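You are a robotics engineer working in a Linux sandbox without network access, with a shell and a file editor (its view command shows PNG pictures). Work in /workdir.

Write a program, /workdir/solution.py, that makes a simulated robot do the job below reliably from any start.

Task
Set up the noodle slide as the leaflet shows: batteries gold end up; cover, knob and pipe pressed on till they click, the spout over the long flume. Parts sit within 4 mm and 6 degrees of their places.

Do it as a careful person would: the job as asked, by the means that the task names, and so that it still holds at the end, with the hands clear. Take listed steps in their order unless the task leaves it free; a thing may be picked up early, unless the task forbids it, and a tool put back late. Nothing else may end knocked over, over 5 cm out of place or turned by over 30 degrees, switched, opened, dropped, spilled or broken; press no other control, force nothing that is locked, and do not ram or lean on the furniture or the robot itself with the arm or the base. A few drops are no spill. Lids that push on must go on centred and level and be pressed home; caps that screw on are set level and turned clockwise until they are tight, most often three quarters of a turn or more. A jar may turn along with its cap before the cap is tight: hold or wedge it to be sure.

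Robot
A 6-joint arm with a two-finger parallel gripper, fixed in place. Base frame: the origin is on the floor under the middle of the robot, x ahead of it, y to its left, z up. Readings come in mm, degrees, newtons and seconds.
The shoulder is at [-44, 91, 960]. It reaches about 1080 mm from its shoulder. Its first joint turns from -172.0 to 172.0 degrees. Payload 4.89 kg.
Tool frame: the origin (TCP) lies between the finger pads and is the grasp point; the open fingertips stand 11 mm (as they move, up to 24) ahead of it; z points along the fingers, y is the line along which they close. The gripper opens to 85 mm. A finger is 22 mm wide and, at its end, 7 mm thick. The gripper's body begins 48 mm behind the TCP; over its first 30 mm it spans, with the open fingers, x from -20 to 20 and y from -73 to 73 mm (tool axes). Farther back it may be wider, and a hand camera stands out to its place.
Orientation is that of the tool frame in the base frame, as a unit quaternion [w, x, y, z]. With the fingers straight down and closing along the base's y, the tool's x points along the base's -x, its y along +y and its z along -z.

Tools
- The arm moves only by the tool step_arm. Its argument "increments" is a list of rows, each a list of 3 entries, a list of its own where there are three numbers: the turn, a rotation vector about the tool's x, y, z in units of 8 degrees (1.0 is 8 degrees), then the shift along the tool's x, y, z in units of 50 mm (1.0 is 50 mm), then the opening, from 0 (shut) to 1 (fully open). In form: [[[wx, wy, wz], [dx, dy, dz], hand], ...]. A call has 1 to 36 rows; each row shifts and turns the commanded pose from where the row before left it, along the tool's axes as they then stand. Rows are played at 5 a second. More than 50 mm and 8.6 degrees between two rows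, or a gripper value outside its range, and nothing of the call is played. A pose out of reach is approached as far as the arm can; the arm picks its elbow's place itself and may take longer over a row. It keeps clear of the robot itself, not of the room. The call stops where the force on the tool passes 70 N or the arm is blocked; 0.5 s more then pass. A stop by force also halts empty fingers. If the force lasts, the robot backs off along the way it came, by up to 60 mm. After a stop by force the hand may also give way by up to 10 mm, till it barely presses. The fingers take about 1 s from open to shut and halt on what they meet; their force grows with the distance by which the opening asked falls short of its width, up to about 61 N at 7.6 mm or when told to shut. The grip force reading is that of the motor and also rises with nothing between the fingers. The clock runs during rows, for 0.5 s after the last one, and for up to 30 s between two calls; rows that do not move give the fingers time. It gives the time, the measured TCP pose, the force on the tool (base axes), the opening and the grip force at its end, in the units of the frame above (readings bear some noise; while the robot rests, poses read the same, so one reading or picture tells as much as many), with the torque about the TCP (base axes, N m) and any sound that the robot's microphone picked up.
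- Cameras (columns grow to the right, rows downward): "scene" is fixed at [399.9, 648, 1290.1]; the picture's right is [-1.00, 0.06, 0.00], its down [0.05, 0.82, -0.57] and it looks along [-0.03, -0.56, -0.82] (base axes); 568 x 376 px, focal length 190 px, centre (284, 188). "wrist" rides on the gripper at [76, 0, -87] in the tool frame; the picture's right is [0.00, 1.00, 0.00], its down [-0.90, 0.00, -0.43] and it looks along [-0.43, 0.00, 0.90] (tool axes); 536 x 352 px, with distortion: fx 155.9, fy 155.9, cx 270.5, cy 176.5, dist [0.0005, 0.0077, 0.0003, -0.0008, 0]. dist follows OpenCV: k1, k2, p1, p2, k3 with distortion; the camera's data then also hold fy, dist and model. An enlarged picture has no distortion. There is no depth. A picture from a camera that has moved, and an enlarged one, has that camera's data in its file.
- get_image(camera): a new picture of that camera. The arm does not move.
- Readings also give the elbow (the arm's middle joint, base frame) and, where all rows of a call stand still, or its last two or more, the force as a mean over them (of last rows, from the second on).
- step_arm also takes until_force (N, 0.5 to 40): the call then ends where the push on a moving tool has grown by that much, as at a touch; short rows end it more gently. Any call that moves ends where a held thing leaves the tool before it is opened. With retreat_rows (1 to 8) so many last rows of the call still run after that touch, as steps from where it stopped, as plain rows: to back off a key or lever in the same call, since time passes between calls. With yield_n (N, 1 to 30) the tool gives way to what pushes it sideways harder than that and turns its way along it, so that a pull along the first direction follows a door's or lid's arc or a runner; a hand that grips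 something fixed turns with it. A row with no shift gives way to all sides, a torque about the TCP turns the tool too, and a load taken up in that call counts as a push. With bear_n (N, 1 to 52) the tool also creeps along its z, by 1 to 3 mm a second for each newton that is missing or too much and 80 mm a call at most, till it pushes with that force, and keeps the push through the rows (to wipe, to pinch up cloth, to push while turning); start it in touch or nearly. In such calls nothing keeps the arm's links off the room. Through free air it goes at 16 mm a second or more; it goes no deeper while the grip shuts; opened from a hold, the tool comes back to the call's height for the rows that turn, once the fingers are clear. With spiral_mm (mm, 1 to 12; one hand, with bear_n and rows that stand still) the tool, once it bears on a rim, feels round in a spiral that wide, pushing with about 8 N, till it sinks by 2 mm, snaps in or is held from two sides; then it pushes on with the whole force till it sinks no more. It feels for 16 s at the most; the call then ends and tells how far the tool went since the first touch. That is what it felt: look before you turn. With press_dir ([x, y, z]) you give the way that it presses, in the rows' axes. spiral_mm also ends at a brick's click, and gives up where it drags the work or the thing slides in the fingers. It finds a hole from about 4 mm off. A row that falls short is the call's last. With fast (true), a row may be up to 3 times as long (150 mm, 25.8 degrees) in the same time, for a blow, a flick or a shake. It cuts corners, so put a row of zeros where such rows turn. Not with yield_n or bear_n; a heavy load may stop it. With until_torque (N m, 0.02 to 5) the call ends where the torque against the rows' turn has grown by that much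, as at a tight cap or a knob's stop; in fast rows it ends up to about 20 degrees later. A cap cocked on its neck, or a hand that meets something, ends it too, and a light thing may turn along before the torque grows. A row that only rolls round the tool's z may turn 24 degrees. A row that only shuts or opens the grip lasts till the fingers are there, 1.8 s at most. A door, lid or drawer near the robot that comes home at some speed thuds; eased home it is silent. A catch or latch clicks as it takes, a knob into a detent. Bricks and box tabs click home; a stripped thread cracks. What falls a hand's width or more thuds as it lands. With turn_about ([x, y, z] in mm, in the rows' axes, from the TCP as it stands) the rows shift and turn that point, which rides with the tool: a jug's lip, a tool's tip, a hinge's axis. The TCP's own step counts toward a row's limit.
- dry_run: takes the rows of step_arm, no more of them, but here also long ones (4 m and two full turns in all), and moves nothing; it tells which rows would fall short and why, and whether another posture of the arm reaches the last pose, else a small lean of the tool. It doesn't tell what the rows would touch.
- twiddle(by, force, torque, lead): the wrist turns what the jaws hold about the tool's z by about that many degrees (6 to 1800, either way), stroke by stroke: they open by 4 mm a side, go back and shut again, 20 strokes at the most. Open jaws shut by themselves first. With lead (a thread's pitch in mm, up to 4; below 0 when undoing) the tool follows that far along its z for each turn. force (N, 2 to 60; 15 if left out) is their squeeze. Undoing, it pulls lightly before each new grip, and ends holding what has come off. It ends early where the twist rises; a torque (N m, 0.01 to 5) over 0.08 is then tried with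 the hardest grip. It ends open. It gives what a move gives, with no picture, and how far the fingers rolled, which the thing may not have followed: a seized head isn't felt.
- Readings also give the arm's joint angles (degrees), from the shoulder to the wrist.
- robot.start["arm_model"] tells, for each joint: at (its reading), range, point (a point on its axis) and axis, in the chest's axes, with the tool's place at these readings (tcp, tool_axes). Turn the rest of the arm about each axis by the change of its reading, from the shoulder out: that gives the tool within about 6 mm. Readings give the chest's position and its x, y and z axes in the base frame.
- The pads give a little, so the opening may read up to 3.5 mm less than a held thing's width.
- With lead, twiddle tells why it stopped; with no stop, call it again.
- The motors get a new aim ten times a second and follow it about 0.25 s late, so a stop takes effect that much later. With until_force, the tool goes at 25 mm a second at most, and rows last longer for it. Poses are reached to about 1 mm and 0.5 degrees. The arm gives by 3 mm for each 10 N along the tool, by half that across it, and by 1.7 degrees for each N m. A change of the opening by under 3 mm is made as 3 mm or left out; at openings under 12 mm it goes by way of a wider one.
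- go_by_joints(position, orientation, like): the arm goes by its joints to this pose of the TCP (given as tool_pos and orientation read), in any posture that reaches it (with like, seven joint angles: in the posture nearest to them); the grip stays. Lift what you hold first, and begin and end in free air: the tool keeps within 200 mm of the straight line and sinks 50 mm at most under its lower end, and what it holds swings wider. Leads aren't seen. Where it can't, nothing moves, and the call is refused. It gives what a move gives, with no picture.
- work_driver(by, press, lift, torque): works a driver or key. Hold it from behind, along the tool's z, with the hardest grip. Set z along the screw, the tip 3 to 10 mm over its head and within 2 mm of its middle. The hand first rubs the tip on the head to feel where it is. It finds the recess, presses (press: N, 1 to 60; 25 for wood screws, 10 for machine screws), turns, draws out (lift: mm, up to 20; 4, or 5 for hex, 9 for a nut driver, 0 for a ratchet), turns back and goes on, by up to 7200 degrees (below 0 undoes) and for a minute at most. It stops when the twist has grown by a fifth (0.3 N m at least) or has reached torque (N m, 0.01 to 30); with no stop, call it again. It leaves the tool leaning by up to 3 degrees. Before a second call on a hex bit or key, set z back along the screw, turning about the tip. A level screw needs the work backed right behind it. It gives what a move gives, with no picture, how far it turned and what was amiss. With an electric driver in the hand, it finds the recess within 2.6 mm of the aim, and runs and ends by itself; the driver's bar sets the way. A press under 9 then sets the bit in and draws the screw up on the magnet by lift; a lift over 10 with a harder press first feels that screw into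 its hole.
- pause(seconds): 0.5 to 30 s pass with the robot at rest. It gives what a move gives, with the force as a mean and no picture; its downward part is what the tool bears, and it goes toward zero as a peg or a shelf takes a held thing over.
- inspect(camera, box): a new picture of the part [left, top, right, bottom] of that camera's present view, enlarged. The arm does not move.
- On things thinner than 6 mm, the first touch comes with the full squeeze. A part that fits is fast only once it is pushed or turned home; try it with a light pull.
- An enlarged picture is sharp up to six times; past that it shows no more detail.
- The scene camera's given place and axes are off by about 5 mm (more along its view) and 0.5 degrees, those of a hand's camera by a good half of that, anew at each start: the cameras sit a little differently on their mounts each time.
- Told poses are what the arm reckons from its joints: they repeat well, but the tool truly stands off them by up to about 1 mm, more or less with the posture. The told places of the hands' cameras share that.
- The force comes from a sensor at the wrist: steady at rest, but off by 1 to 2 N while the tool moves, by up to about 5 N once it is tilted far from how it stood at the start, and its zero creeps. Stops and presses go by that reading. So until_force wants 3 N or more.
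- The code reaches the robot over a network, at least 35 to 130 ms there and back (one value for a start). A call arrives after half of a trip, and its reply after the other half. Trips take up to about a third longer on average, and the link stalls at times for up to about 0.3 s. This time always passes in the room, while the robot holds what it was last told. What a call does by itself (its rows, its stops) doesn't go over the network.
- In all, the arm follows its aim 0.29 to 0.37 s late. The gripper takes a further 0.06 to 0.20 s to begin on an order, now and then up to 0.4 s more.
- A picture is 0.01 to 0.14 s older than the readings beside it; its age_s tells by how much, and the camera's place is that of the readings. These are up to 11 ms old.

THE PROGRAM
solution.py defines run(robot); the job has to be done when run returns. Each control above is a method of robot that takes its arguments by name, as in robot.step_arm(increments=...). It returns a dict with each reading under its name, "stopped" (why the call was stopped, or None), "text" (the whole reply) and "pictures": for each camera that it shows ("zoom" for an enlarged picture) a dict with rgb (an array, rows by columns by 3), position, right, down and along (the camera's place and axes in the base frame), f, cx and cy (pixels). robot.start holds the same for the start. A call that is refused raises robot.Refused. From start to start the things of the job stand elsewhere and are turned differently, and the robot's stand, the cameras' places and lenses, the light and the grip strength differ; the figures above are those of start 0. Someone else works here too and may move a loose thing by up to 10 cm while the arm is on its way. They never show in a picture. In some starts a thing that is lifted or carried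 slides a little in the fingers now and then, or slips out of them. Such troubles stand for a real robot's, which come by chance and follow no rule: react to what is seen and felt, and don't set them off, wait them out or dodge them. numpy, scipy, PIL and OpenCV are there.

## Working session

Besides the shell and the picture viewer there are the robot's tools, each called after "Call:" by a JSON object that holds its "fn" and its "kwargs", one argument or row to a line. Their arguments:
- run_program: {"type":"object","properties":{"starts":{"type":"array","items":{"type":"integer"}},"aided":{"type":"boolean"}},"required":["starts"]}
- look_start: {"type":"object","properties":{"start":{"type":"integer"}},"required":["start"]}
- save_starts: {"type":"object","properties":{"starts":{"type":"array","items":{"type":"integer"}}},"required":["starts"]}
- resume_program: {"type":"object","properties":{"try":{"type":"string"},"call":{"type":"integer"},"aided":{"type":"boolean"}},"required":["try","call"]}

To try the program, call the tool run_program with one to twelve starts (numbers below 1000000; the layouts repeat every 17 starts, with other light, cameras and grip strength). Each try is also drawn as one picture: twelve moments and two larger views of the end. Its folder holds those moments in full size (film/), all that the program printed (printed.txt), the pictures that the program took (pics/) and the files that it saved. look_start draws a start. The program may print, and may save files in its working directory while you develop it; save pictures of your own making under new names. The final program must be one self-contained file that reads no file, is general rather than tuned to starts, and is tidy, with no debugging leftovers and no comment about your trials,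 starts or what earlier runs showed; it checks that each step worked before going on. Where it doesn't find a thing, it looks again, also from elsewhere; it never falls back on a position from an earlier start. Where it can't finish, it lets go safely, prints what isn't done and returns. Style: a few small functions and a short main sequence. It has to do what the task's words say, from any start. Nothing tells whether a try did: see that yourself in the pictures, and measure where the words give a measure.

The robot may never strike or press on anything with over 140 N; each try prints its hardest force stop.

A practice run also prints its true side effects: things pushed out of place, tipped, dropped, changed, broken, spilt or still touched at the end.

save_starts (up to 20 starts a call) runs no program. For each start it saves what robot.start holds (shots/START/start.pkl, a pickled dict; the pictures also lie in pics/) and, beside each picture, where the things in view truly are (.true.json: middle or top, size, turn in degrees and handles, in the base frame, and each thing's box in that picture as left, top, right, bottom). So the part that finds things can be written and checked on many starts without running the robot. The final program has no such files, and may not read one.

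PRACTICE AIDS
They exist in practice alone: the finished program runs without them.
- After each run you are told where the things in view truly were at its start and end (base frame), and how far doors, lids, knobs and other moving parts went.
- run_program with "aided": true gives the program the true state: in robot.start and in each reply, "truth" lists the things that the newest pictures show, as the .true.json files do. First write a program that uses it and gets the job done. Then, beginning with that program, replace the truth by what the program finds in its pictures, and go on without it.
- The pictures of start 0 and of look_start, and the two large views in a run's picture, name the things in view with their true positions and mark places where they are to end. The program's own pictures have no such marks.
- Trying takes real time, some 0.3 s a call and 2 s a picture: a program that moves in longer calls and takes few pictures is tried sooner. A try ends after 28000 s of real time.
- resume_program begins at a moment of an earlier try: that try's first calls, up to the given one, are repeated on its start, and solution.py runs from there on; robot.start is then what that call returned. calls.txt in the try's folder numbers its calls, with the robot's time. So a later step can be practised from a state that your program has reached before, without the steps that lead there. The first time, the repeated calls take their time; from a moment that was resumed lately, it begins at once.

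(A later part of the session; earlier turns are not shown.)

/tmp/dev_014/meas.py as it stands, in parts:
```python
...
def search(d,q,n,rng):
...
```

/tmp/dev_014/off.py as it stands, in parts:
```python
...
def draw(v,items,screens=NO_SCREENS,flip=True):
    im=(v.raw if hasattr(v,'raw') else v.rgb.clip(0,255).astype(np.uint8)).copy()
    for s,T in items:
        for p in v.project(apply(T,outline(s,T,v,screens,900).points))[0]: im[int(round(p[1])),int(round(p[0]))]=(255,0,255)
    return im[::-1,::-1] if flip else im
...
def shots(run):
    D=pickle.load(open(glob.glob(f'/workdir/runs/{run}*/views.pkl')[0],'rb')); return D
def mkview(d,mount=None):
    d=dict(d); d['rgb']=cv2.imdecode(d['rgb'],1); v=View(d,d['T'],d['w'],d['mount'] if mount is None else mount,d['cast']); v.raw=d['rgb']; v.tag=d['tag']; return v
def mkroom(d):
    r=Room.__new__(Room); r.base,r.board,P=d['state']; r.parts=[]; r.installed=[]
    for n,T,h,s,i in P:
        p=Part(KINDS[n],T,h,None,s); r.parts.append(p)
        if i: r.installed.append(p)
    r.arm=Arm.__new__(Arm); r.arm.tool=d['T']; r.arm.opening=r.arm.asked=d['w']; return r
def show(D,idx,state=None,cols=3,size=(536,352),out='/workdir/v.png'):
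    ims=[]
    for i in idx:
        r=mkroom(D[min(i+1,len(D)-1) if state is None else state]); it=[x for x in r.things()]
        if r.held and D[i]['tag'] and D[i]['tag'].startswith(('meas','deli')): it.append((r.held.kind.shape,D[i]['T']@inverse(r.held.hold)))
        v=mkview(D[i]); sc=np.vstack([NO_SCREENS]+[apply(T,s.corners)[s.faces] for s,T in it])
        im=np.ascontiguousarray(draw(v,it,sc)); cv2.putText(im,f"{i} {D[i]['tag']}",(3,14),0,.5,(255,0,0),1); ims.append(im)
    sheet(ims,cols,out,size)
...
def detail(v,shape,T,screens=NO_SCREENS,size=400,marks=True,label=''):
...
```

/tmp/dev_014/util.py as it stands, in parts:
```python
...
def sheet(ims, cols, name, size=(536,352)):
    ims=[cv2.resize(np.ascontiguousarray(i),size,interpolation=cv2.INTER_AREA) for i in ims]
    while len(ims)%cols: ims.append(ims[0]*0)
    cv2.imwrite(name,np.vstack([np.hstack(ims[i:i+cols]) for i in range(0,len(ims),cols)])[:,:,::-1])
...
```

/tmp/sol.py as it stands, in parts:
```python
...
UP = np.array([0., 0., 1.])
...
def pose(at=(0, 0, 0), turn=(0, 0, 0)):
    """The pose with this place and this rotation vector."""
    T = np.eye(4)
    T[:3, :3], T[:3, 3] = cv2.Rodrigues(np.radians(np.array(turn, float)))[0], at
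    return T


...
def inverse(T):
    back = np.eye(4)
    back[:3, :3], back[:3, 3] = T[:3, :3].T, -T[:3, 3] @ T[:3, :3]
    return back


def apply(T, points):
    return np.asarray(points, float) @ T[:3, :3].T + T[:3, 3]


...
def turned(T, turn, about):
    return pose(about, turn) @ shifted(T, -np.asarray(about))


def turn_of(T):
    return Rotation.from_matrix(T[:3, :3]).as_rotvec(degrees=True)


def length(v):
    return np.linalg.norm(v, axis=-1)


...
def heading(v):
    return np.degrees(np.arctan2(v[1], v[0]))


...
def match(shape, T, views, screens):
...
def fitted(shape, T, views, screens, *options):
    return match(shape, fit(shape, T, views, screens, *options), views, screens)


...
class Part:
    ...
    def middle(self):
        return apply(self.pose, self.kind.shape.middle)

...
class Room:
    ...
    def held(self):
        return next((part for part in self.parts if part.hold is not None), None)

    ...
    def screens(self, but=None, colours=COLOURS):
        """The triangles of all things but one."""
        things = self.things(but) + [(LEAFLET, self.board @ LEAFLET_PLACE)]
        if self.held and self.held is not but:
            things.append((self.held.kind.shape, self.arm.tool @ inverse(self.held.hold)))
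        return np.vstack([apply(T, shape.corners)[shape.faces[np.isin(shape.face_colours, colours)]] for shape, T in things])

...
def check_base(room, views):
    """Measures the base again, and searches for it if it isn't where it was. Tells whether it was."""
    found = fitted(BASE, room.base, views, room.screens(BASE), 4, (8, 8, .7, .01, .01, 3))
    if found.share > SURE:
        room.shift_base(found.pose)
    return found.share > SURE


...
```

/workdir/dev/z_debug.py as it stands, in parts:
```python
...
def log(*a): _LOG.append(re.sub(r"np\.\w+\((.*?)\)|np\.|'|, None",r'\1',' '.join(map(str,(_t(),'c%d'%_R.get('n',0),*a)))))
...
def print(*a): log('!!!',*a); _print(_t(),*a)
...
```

```bash
cd /workdir; f(){ awk -v a="$2" -v b="$3" '$1>=a && $1<=b' runs/016_start$1/log.txt | cut -c1-${4:-175}; echo; }; f 35 925 1200; f 35 1470 1515 420; f 52 1020 1130; f 65 1060 1150; f 69 900 1040;  f 69 1215 1262
```

```text
 928 c399 best_match (long flume, (0.71, [739.5, 715.4, 773.0], yaw -22.6 tilt 0.0)) [6s v136]
 928 c399 locate (long flume, share 0.71, [428.1, 67.2]) [6s v133]
 945 c404 pick (long flume, share 0.74, lean 26 slant 26 roll 60 w 3.2) [0s v136]
 954 c407 measure_hold (True_, share 0.58, [0.4, -0.2, -0.4], [-0.1, 0.2, -0.2]) [1s v137]
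 954 c408 check_base (True_, share 0.90, ([634.6, 301.7, 742.9], yaw -89.8 tilt 0.0)) [0s v139]
 958 c410    touch at 8.9 F [2.0, -2.0, 1.0]
 976 c411 lower (False_, 11, [0.8, 1.3, 8.6], lean 26) [0s v139]
 979 c413 !!! long flume: the long flume doesnt go down into its place
 980 c415 measure_hold (True_, share 0.60, [0.3, -0.3, -0.6], [-0.1, 0.2, -0.3]) [0s v139]
 982 c417 measure_hold (True_, share 0.69, [0.5, -0.4, -1.0], [-0.1, 0.5, -0.3]) [0s v140]
 982 c418 check_base (True_, share 0.90, ([634.8, 301.5, 743.0], yaw -89.8 tilt 0.0)) [0s v142]
 986 c420    touch at 7.9 F [2.0, -2.0, 0.0]
1003 c421 lower (False_, 11, [1.5, -0.4, 7.3], lean 27) [0s v142]
1006 c423 !!! long flume: the long flume doesnt go down into its place
1008 c425 measure_hold (True_, share 0.69, [-2.6, -0.5, -7.8], [-0.1, 13.0, -0.4]) [0s v142]
1016 c427 measure_hold (True_, share 0.61, [-2.9, -0.3, -7.7], [-0.0, 12.9, -0.1]) [0s v143]
1020 c429    touch at -2.4 F [2.0, -3.0, -1.0]
1020 c429 lower (True_, 0, [0.1, -0.1, -2.5], lean 31) [0s v144]
1040 c438 best_match (long flume, (0.86, [576.1, -67.3, 773.0], yaw -134.9 tilt 0.0)) [6s v147]
1040 c438 locate (long flume, share 0.85, [407.1, 45.1]) [7s v144]
1057 c443 pick (long flume, share 0.98, lean 0 slant 0 roll -68 w 38.0) [0s v147]
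1066 c446 measure_hold (True_, share 0.99, [0.1, -0.4, 0.8], [-0.1, -0.2, -0.2]) [0s v148]
1066 c447 check_base (True_, share 0.84, ([634.8, 301.2, 742.9], yaw -89.9 tilt 0.0)) [0s v150]
1071 c449    touch at 1.3 F [1.0, -0.0, 1.0]
1071 c449 lower (True_, 11, [0.5, -0.1, 1.3], lean 0) [0s v150]
1088 c457 check_base (True_, share 0.91, ([635.1, 301.5, 742.9], yaw -89.8 tilt 0.0)) [0s v153]
1088 c457 locate (long flume, share 0.79, [1.4, 1.7]) [0s v150]
1100 c463 best_match (pipe, (0.96, [517.4, 529.6, 751.2], yaw -81.7 tilt 93.3)) [4s v156]
1100 c463 locate (pipe, share 0.96, [250.6, 93.3]) [4s v153]
1128 c469 pick (pipe, share 0.96, lean 33 slant 60 roll -147 w 22.0) [6s v156]
1139 c472 measure_hold (True_, share 0.54, [-3.9, -0.1, -6.8], [0.1, 12.0, -0.1]) [1s v157]
1144 c474    touch at -2.0 F [3.0, -3.0, 2.0]
1144 c474 lower (True_, 0, [0.3, 0.4, -1.9], lean 48) [0s v158]
1160 c482 best_match (pipe, (0.92, [581.2, 656.9, 756.5], yaw 142.5 tilt 92.7)) [4s v161]
1160 c482 !!! pipe: the pipe isnt where it was
1176 c489 best_match (pipe, (0.94, [581.3, 656.6, 756.3], yaw 142.5 tilt 92.8)) [4s v164]
1176 c489 locate (pipe, share 0.94, [258.2, 127.7]) [4s v161]
1193 c494 pick (pipe, share 0.87, lean 6 slant 90 roll -10 w 22.0) [2s v164]

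1482 c626 check_base (True_, share 0.81, ([635.1, 302.1, 742.9], yaw -89.8 tilt 0.0)) [0s v201]
1482 c626 locate (cup, share 0.76, [2.1, 1.1]) [0s v198]
1498 c634 check_base (True_, share 0.85, ([635.0, 301.7, 742.8], yaw -89.9 tilt 0.0)) [0s v205]
1498 c634 review [(basin, [6.2, 3.0], False), (strainer, [1.1, 0.1], True), (long flu, [0.7, 0.3], True), (short fl, [1.6, 1.0], True), (pipe, [1.1, 0.2], True), (tall pil, [0.6, 0.2], True), (tall pil, [0.6, 0.1], True), (short pi, [0.3, 0.2], True), (short pi, [0.6, 0.1], True), (battery, [0.6, 1.1], True), (battery, [0.6, 1.0], True), (cup, [1.8, 0.9], True), (cup, [1.3, 1.3], True), (knob, [1.0, 1.1], True), (cov
1510 c640 check_base (True_, share 0.86, ([635.2, 301.6, 742.8], yaw -89.9 tilt 0.0)) [0s v208]
1510 c640 best_match (basin) [5s v208]
1510 c640 !!! basin: the basin isnt where it was

1027 c430 pick (long flume, share 0.65, lean 26 slant 26 roll 60 w 3.2) [0s v142]
1035 c432 measure_hold (True_, share 0.60, [0.2, -0.2, -0.3], [-0.1, -0.0, -0.2]) [1s v143]
1035 c433 check_base (True_, share 0.84, ([634.6, 300.2, 743.2], yaw -90.2 tilt 0.0)) [0s v145]
1039 c435    touch at 8.8 F [-1.0, 0.0, 2.0]
1056 c436 lower (False_, 11, [-0.8, 0.6, 8.1], lean 26) [0s v145]
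1059 c438 !!! long flume: the long flume doesnt go down into its place
1060 c440 measure_hold (True_, share 0.62, [-5.4, -0.3, 1.5], [-0.0, 23.6, -0.3]) [0s v145]
1069 c442 measure_hold (True_, share 0.55, [-5.0, -0.4, 1.7], [-0.1, 23.7, -0.2]) [1s v146]
1072 c444    touch at 4.5 F [0.0, 0.0, 2.0]
1072 c444 lower (False_, 0, [-0.4, -0.4, 4.5], lean 38) [0s v147]
1073 c445 !!! long flume: the long flume doesnt go down into its place
1075 c447 measure_hold (True_, share 0.63, [-3.3, -0.6, 1.1], [-0.1, 24.1, -0.5]) [1s v147]
1077 c449 measure_hold (True_, share 0.64, [-3.1, -0.8, 1.1], [-0.1, 23.9, -0.7]) [0s v148]
1080 c451    touch at 3.5 F [0.0, 0.0, 1.0]
1080 c451 lower (False_, 0, [0.5, -0.6, 3.6], lean 38) [0s v149]
1082 c452 !!! long flume: the long flume doesnt go down into its place
1083 c454 measure_hold (True_, share 0.66, [-3.1, -0.8, 1.1], [-0.1, 23.8, -0.7]) [0s v149]
1084 c456 measure_hold (True_, share 0.66, [-2.3, -0.8, 1.2], [-0.0, 23.8, -0.7]) [1s v150]
1088 c458    touch at 3.6 F [-0.0, 1.0, 0.0]
1088 c458 lower (False_, 0, [0.4, -0.2, 3.7], lean 38) [0s v151]
1090 c459 !!! long flume: the long flume doesnt go down into its place
1091 c461 measure_hold (True_, share 0.67, [-2.5, -0.9, 1.3], [-0.0, 23.5, -0.8]) [0s v151]
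1093 c463 measure_hold (True_, share 0.67, [-2.7, -0.9, 1.5], [-0.0, 23.3, -0.8]) [1s v152]
1096 c465    touch at 3.7 F [-1.0, 0.0, 0.0]
1096 c465 lower (False_, 0, [-0.1, 0.4, 3.7], lean 38) [0s v153]
1098 c466 !!! long flume: the long flume doesnt go down into its place
1099 c468 measure_hold (True_, share 0.63, [-2.1, -0.9, 0.6], [-0.0, 23.9, -0.7]) [1s v153]
1101 c470 measure_hold (True_, share 0.68, [-2.2, -0.8, 0.6], [0.0, 23.9, -0.7]) [0s v154]
1104 c472    touch at 3.2 F [-0.0, 1.0, 1.0]
1104 c472 lower (True_, 0, [0.1, 0.1, 3.2], lean 38) [0s v155]
1125 c481 best_match (long flume, (0.8, [576.9, -69.5, 773.1], yaw -150.6 tilt 0.0)) [6s v158]
1125 c481 locate (long flume, share 0.79, [408.8, 60.3]) [6s v155]

1066 c449 check_base (True_, share 0.84, ([585.0, 198.1, 743.3], yaw -90.0 tilt 0.0)) [0s v150]
1066 c449 locate (long flume, share 0.69, [3.2, 2.4]) [0s v147]
1078 c454 pick (long flume, share 0.95, lean 3 slant 0 roll -85 w 38.1) [0s v150]
1081 c456 measure_hold (True_, share 0.86, [1.3, 0.5, 1.8], [0.1, -0.5, 0.4]) [0s v151]
1081 c457 check_base (True_, share 0.89, ([585.2, 198.0, 743.3], yaw -90.0 tilt 0.0)) [0s v153]
1085 c459    touch at 5.2 F [0.0, 0.0, 1.0]
1087 c460    touch at 4.9 F [0.0, 0.0, 1.0]
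1104 c461 lower (False_, 11, [-0.8, 1.8, 4.0], lean 1) [0s v153]
1107 c463 !!! long flume: the long flume doesnt go down into its place
1110 c466 measure_hold (True_, share 0.85, [2.0, 0.8, 1.2], [0.1, -0.3, 0.4]) [0s v153]
1110 c467 check_base (True_, share 0.90, ([585.3, 198.2, 743.3], yaw -90.1 tilt 0.0)) [0s v155]
1115 c469    touch at 3.5 F [0.0, 0.0, 3.0]
1116 c470    touch at 3.3 F [0.0, 0.0, 2.0]
1134 c471 lower (True_, 11, [1.8, -2.4, 3.4], lean 1) [0s v155]

 908 c402 best_match (long flume, (0.73, [739.8, 713.6, 772.5], yaw -22.9 tilt 0.0)) [6s v136]
 908 c402 locate (long flume, share 0.65, [427.8, 67.2]) [7s v133]
 925 c407 pick (long flume, share 0.75, lean 25 slant 25 roll 61 w 3.1) [0s v136]
 932 c409 measure_hold (True_, share 0.66, [-8.3, 0.0, -5.3], [-0.0, 23.8, 0.0]) [0s v137]
 932 c410 check_base (True_, share 0.89, ([634.6, 301.1, 742.6], yaw -90.2 tilt 0.0)) [0s v139]
 941 c412 measure_hold (True_, share 0.64, [-10.6, 0.1, -12.1], [-0.0, 24.1, 0.2]) [0s v139]
 945 c414    touch at 1.5 F [1.0, -1.0, -1.0]
 945 c414 lower (True_, 0, [-0.0, -0.1, 1.5], lean 39) [0s v140]
 964 c422 best_match (long flume, (0.6, [622.6, -60.3, 769.7], yaw 57.7 tilt 110.2)) [5s v143]
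 964 c422 !!! long flume: the long flume isnt where it was
 979 c428 best_match (long flume, (0.62, [624.1, -57.8, 769.0], yaw 57.7 tilt 110.9)) [5s v146]
 979 c428 locate (long flume, share 0.17, [406.6, 147.8]) [5s v143]
 999 c435 !!! long flume: the fingers missed the long flume
1012 c441 best_match (long flume, (0.7, [613.6, -77.9, 769.3], yaw -110.4 tilt 110.1)) [6s v150]
1012 c441 locate (long flume, share 0.58, [405.4, 110.1]) [6s v147]
1035 c448 !!! long flume: the fingers missed the long flume

1221 c520 best_match (long flume, (0.68, [615.7, -90.6, 769.0], yaw -108.7 tilt 109.5)) [5s v174]
1221 c520 locate (long flume, share 0.18, [416.8, 109.5]) [5s v171]
1240 c525 pick (long flume, share 0.63, lean 20 slant 90 roll -9 w 28.6) [3s v174]
1249 c528 measure_hold (True_, share 0.41, [0.0, 0.0, -0.5], [-0.0, -0.2, 0.1]) [1s v175]
1255 c532    touch at 10.8 F [-0.0, 0.0, 2.0]
1255 c532 lower (False_, 0, [0.3, -0.5, 10.9], lean 0) [0s v176]
1256 c533 !!! long flume: the long flume doesnt go down into its place
1259 c536 measure_hold (False_, share 0.27, [0.0, 0.0, -0.5], [-0.0, -0.2, 0.1]) [1s v176]
1259 c536 !!! long flume: the long flume isnt to be seen in the fingers
1262 c539 measure_hold (True_, share 0.42, [-3.6, 0.0, -5.8], [-0.1, 11.3, 0.3]) [1s v177]
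1262 c539 !!! long flume: no room to set the long flume down
```

```bash
cd /workdir/dev; export OMP_NUM_THREADS=1; cat > t_x.py <<'E'
from off import *
ims=[]
for run,idx in (('016_start35',[137,142,143,157]),('016_start69',[137,140,146,175])):
    D=shots(run)
    for i in idx:
        v=mkview(D[i]); r=mkroom(D[min(i+1,len(D)-1)])
        if r.held and D[i]['tag'].startswith('meas'): it=[(r.held.kind.shape,D[i]['T']@inverse(r.held.hold))]
        else:
            r=mkroom(D[i+3]); it=[(p.kind.shape,p.pose) for p in r.parts if p.kind.name=='long flume' and p.pose is not None]
        im=np.ascontiguousarray(draw(v,it)); cv2.putText(im,f"{run[-2:]} {i} {D[i]['tag']}",(3,14),0,.5,(255,0,0),1); ims.append(im)
sheet(ims,3,'/workdir/v.png',(536,352))
E
python3 t_x.py
```

```text
(no output)
```

View /workdir/v.png

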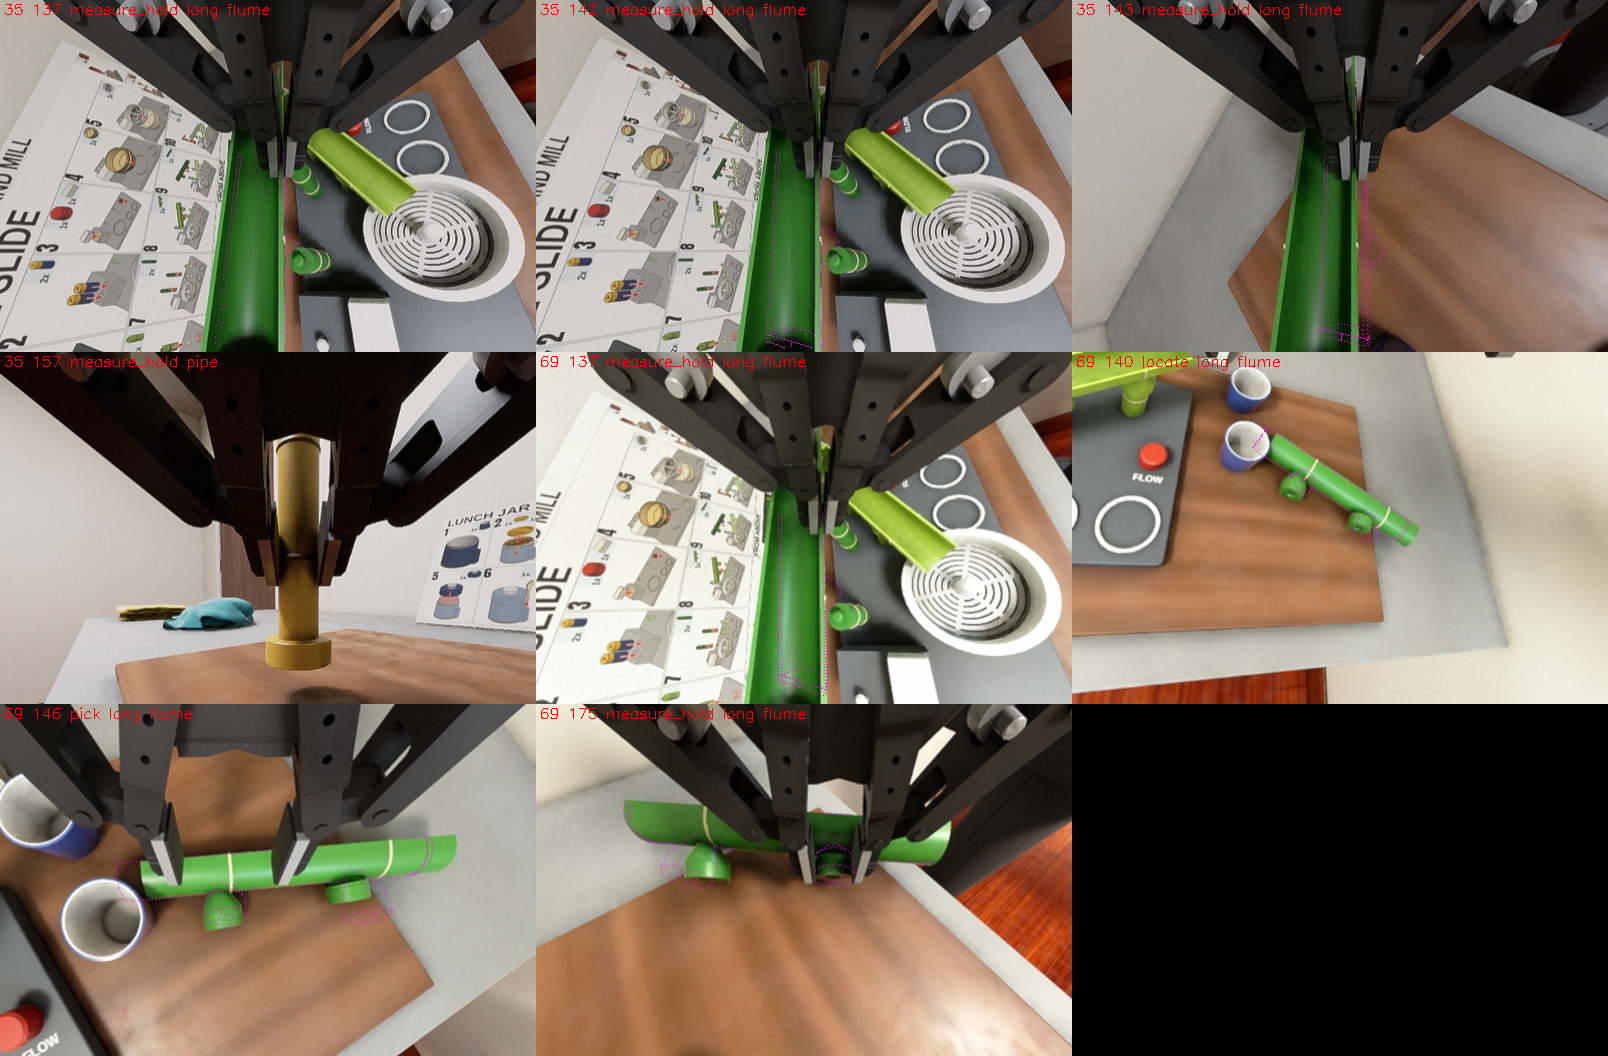

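```bash
cd /workdir/dev; export OMP_NUM_THREADS=1; cat > t_x.py <<'E'
from off import *
for run,i in (('016_start35',137),('016_start52',143),('016_start69',137)):
    D=shots(run); v=mkview(D[i]); r=mkroom(D[i]); p=r.held; tool=D[i]['T']; exp=tool@inverse(p.hold); sc=r.screens(p); out=[]
    for roll in (-30,-20,-10,0,10,20,30):
        T=turned(exp,tool[:3,0]*roll,apply(tool,(0,0,12)))
        f=fitted(p.kind.shape,T,[v],sc,6,(3,.5,3,3,2,.5),tool[:3,:3]); d=inverse(tool)@f.pose@inverse(exp)@tool
        out.append('%.2f %s %s'%(f.share,turn_of(d).round(1),(apply(d,(0,0,12))-(0,0,12)).round(1)))
    print(run,*out,sep='\n   ')
D=shots('016_start35'); i=157; v=mkview(D[i]); r=mkroom(D[i]); p=r.held; tool=D[i]['T']; exp=tool@inverse(p.hold); sc=r.screens(p); ims=[]
for sw in (-12,-5,0,5,12):
    T=turned(exp,tool[:3,1]*sw,apply(tool,(0,0,12)))
    f=fitted(p.kind.shape,T,[v],sc,6,(3,.5,3,.5,2,.5),tool[:3,:3]); d=inverse(tool)@f.pose@inverse(exp)@tool
    print('%.2f e%.2f c%.2f worth %.0f %s %s'%(f.share,f.on_edges,f.in_colour,f.worth,turn_of(d).round(1),(apply(d,(0,0,12))-(0,0,12)).round(1)))
    if sw in (0,12): ims.append(detail(v,p.kind.shape,f.pose,sc,600))
sheet(ims,2,'/workdir/v.png',(600,600))
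E
python3 t_x.py
```

```text
016_start35
   0.85 [-28.3  -1.3  -0.2] [0.3 0.5 2.1]
   0.98 [-17.8  -0.3   0.1] [ 0.1  0.8 -0.8]
   0.76 [-8.9  0.5  0.2] [-0.2  0.6 -1.6]
   0.60 [0.9 0.  0.1] [-0.1  0.4 -0.2]
   0.50 [10.2  0.   0. ] [ 0.3  0.1 -0.3]
   0.49 [19.4  0.   0.1] [ 0.  -0.2 -0.3]
   0.38 [29.3  0.2  0. ] [-0.3 -0.2 -0.4]
016_start52
   0.76 [-28.6  -0.8  -0.1] [0.2 0.5 1.5]
   0.87 [-18.5   0.1   0.2] [-0.2  0.6 -1.2]
   0.73 [-9.   0.5  0.2] [-0.2  0.5 -1.7]
   0.55 [ 0.9 -0.2  0. ] [-0.3  0.4 -0.1]
   0.51 [10.6 -0.2 -0. ] [-0.1  0.2  0.2]
   0.48 [20.  -0.2 -0. ] [-0.1 -0.   0.2]
   0.43 [30.3  0.   0. ] [0.1 0.1 0.1]
016_start69
   0.78 [-28.7  -0.7   0. ] [0.2 0.4 1.9]
   0.93 [-17.7  -0.    0.3] [ 0.1  0.9 -0.7]
   0.76 [-8.6  0.3  0.3] [-0.1  0.7 -1.1]
   0.54 [ 0.8 -0.3  0.2] [0.3 0.4 0.8]
   0.56 [10.4 -0.1  0.1] [-0.2  0.2 -0.1]
   0.52 [19.9  0.3  0. ] [ 0.1  0.  -0.6]
   0.44 [29.7  0.2  0. ] [ 0.1 -0.1 -0.3]
0.39 e0.39 c0.66 worth 12 [ -0.  -11.9   0.1] [1.  0.1 0.4]
0.44 e0.44 c0.68 worth 28 [-0.  -4.9  0.1] [-0.5  0.1 -0.1]
0.45 e0.45 c0.67 worth 27 [-0.   0.3  0.1] [-0.8  0.1 -0.7]
0.47 e0.47 c0.67 worth 31 [-0.   5.2  0. ] [-1.1  0.1 -0.4]
0.44 e0.44 c0.68 worth 26 [-0.  12.4  0.1] [-0.8  0.2 -1.1]
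```

View /workdir/v.png

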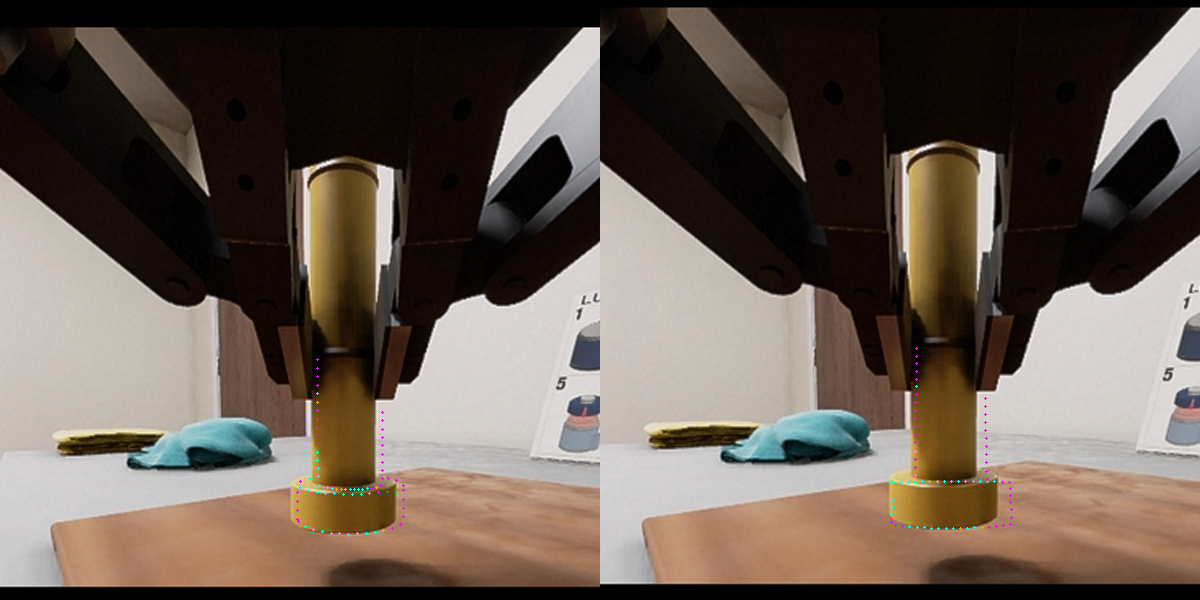

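```bash
cd /workdir/dev; export OMP_NUM_THREADS=1; cat > t_x.py <<'E'
from off import *
import os
for d in sorted(glob.glob('/workdir/runs/01[56]_*')):
    run=os.path.basename(d); D=shots(run); out=[]
    for i,x in enumerate(D):
        if (x['tag'] or '').startswith('measure') and D[i-1]['tag'].startswith('pick'):
            r=mkroom(x); p=r.held; H=inverse(p.hold)
            if p.kind.name=='basin' or x['w']<8: continue
            c=apply(inverse(p.hold),[q.frame[:3,3] for q in p.kind.pinches]); c=c[length(c-(0,0,12)).argmin()]
            if abs(c[1])>.8: out.append('%s y%.1f'%(p.kind.name,c[1]))
    print(run,out)
D=shots('016_start35'); idx=[i for i,d in enumerate(D) if d['tag']=='review '][:4]
room=mkroom(D[idx[0]]); V=[mkview(D[i]) for i in idx]; check_base(room,V)
for p in room.installed[:2]: m=match(p.kind.shape,p.pose,V,room.screens(p)); print(p.kind.name,m.lines/p.kind.shape.radius,m.share,inverse(room.base)@p.pose@(0,0,0,1))
for p in room.parts[:2]: m=match(p.kind.shape,p.pose,V,room.screens(p)); print(p.kind.name,m.lines/p.kind.shape.radius,m.share,inverse(room.base)@p.pose@(0,0,0,1))
E
python3 t_x.py; cd ..; awk '$1>=1010 && $1<=1070' runs/016_start65/log.txt | cut -c1-150; awk '$1>=1134 && $1<=1175' runs/016_start65/log.txt | cut -c1-150; grep "short flume\|tall pillar, share" runs/016_start65/log.txt | grep locate | cut -c1-120
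```

```text
015_start35 ['knob y-1.1']
015_start38 ['short pillar y0.8', 'pipe y1.1']
015_start44 ['pipe y1.0', 'cup y-0.9']
015_start46 []
015_start47 []
015_start49 []
015_start50 []
015_start52 ['battery y-0.9']
016_start35 ['pipe y-1.0']
016_start40 ['cup y-0.8']
016_start43 []
016_start52 []
016_start56 []
016_start59 ['short flume y-1.5']
016_start65 ['cover y-1.3', 'tall pillar y1.0', 'long flume y-0.9']
016_start69 ['cover y-1.0']
basin 3.8551634212990726 0.025942149229449367 [-40.99139313 -46.55092554  16.53293825   1.        ]
strainer 11.270481529284423 0.8966259853400899 [-39.99773393 -44.15575453  42.37951826   1.        ]
basin 3.8551634212990726 0.025942149229449367 [-40.99139313 -46.55092554  16.53293825   1.        ]
strainer 11.270481529284423 0.8966259853400899 [-39.99773393 -44.15575453  42.37951826   1.        ]
1021 c433 pick (long flume, share 0.97, lean 2 slant 0 roll -85 w 38.1) [0s v144]
1023 c435 measure_hold (True_, share 0.78, [1.1, 0.7, 0.9], [0.1, -0.6, 0.5]) [0s v145]
1023 c436 check_base (True_, share 0.90, ([585.3, 198.2, 743.3], yaw -90.2 tilt 0.0)) [0s v147]
1028 c438    touch at 4.5 F [0.0, 0.0, 0.0]
1029 c439    touch at 3.7 F [0.0, 0.0, 1.0]
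1046 c440 lower (True_, 11, [-2.6, -3.1, 3.2], lean 2) [0s v147]
1066 c449 check_base (True_, share 0.84, ([585.0, 198.1, 743.3], yaw -90.0 tilt 0.0)) [0s v150]
1066 c449 locate (long flume, share 0.69, [3.2, 2.4]) [0s v147]
1134 c471 lower (True_, 11, [1.8, -2.4, 3.4], lean 1) [0s v155]
1153 c480 check_base (True_, share 0.83, ([584.7, 197.6, 743.3], yaw -90.0 tilt 0.0)) [0s v158]
1153 c480 locate (long flume, share 0.70, [2.3, 0.8]) [0s v155]
1169 c487 best_match (pipe, (0.92, [429.7, 417.9, 736.9], yaw 52.6 tilt 95.4)) [4s v161]
1169 c487 locate (pipe, share 0.89, [274.1, 142.7]) [4s v158]
 764 c330 locate (tall pillar, share 0.78, [162.8, 0.0]) [3s v108]
 804 c348 locate (tall pillar, share 0.81, [0.1, 0.5]) [0s v114]
 818 c354 locate (tall pillar, share 0.77, [272.5, 0.0]) [3s v117]
 860 c373 locate (tall pillar, share 0.80, [0.5, 0.4]) [0s v123]
 875 c380 locate (short flume, share 0.85, [402.2, 56.3]) [8s v126]
 923 c399 locate (short flume, share 0.78, [2.1, 1.8]) [0s v132]
```

```bash
cd /workdir/dev; export OMP_NUM_THREADS=1; cat > t_x.py <<'E'
from off import *
import os,re,collections
E=collections.defaultdict(list); TT=collections.defaultdict(list); HH=collections.defaultdict(list)
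for d in sorted(glob.glob('/workdir/runs/01[456]_*')):
    run=os.path.basename(d); D=shots(run)
    i=[i for i,x in enumerate(D) if x['tag']=='review ']
    if i:
        r=mkroom(D[i[0]])
        for p in r.installed:
            m=(0,0,p.kind.shape.middle[2]); e=inverse(r.base@p.seat)@p.pose; E[p.kind.name].append(np.r_[p.seat[:3,:3]@(apply(e,m)-m),turn_of(turned(e,UP*-heading(e[:3,0]),(0,0,0)))[:2]])
    name=None
    for l in open(d+'/log.txt'):
        m=re.search(r'pick \((.*?),',l)
        if m: name=m[1]
        m=re.search(r'lower \(True_, (\d+), \[(.*?)\]',l)
        if m and int(m[1]): TT[name].append(eval(m[2])[2])
        m=re.search(r'measure_hold \(True_, share \S+ \[(.*?)\], \[(.*?)\]',l)
        if m: HH[name].append(eval(m[1])+eval(m[2]))
for k in E: print('%-13s'%k,'seen',np.mean(E[k],0).round(1),'sd',np.std(E[k],0).round(1),'| felt z %.1f sd %.1f max %.1f'%(np.median(TT[k]),np.std(TT[k]),np.max(TT[k])),'| hold',np.median(HH[k],0).round(1))
E
python3 t_x.py
```

```text
basin         seen [0.1 0.1 0.2 0.1 0. ] sd [0.6 0.6 0.1 0.2 0.5] | felt z 0.2 sd 1.0 max 3.3 | hold [0.1 0.1 0.  0.  0.1 0. ]
strainer      seen [ 0.2  0.5  0.5  0.1 -0.1] sd [0.5 0.4 0.1 0.1 0.1] | felt z 0.8 sd 0.2 max 1.3 | hold [-0.4  0.1  0.8  0.   0.1  0. ]
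long flume    seen [ 0.7  0.4  0.7  1.1 -0.2] sd [0.4 0.4 0.4 0.3 0.2] | felt z 1.6 sd 1.1 max 3.4 | hold [ 0.  -0.3  0.8  0.  -0.  -0.2]
short flume   seen [ 0.7  1.   0.8 -1.2 -0. ] sd [0.4 0.4 0.3 0.1 0.2] | felt z 1.7 sd 0.5 max 3.1 | hold [ 0.  -0.1  0.9  0.  -0.4 -0.1]
pipe          seen [-0.3  0.1  0.4  0.1  0. ] sd [0.1 0.2 0.2 0.1 0.1] | felt z 2.3 sd 0.6 max 3.9 | hold [-0.6 -0.1  0.5 -0.1  0.2  0. ]
tall pillar   seen [0.1 0.3 0.4 0.1 0.1] sd [0.3 0.3 0.1 0.1 0.1] | felt z 0.6 sd 0.3 max 1.0 | hold [ 0.   0.2  0.3  0.2 -0.1  0. ]
short pillar  seen [ 0.2  0.4  0.3 -0.   0. ] sd [0.2 0.3 0.2 0.1 0.1] | felt z 0.8 sd 0.5 max 2.4 | hold [-0.3  0.3  0.6  0.   0.1  0. ]
battery       seen [ 0.1  0.3  0.5 -0.  -0.4] sd [0.3 0.4 0.1 0.6 0.7] | felt z 0.9 sd 0.4 max 1.5 | hold [-0.2  0.1  0.8  0.   0.1  0. ]
cup           seen [-0.4 -1.   0.6  0.6  0.6] sd [0.8 0.4 0.4 0.8 0.7] | felt z -0.5 sd 0.4 max 0.8 | hold [ 0.6  0.  -1.   0.  -0.9  0. ]
knob          seen [ 0.2  0.1 -0.   0.1  0.3] sd [0.1 0.1 0.1 0.4 0.4] | felt z 1.6 sd 0.7 max 2.8 | hold [ 0.  -0.3  0.2  0.   0.2  0. ]
cover         seen [-0.2  0.1 -0.2  0.1  0. ] sd [0.1 0.1 0.1 0.2 0.3] | felt z 1.9 sd 0.6 max 3.4 | hold [-0.6 -0.2 -0.4  0.   1.6  0. ]
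```

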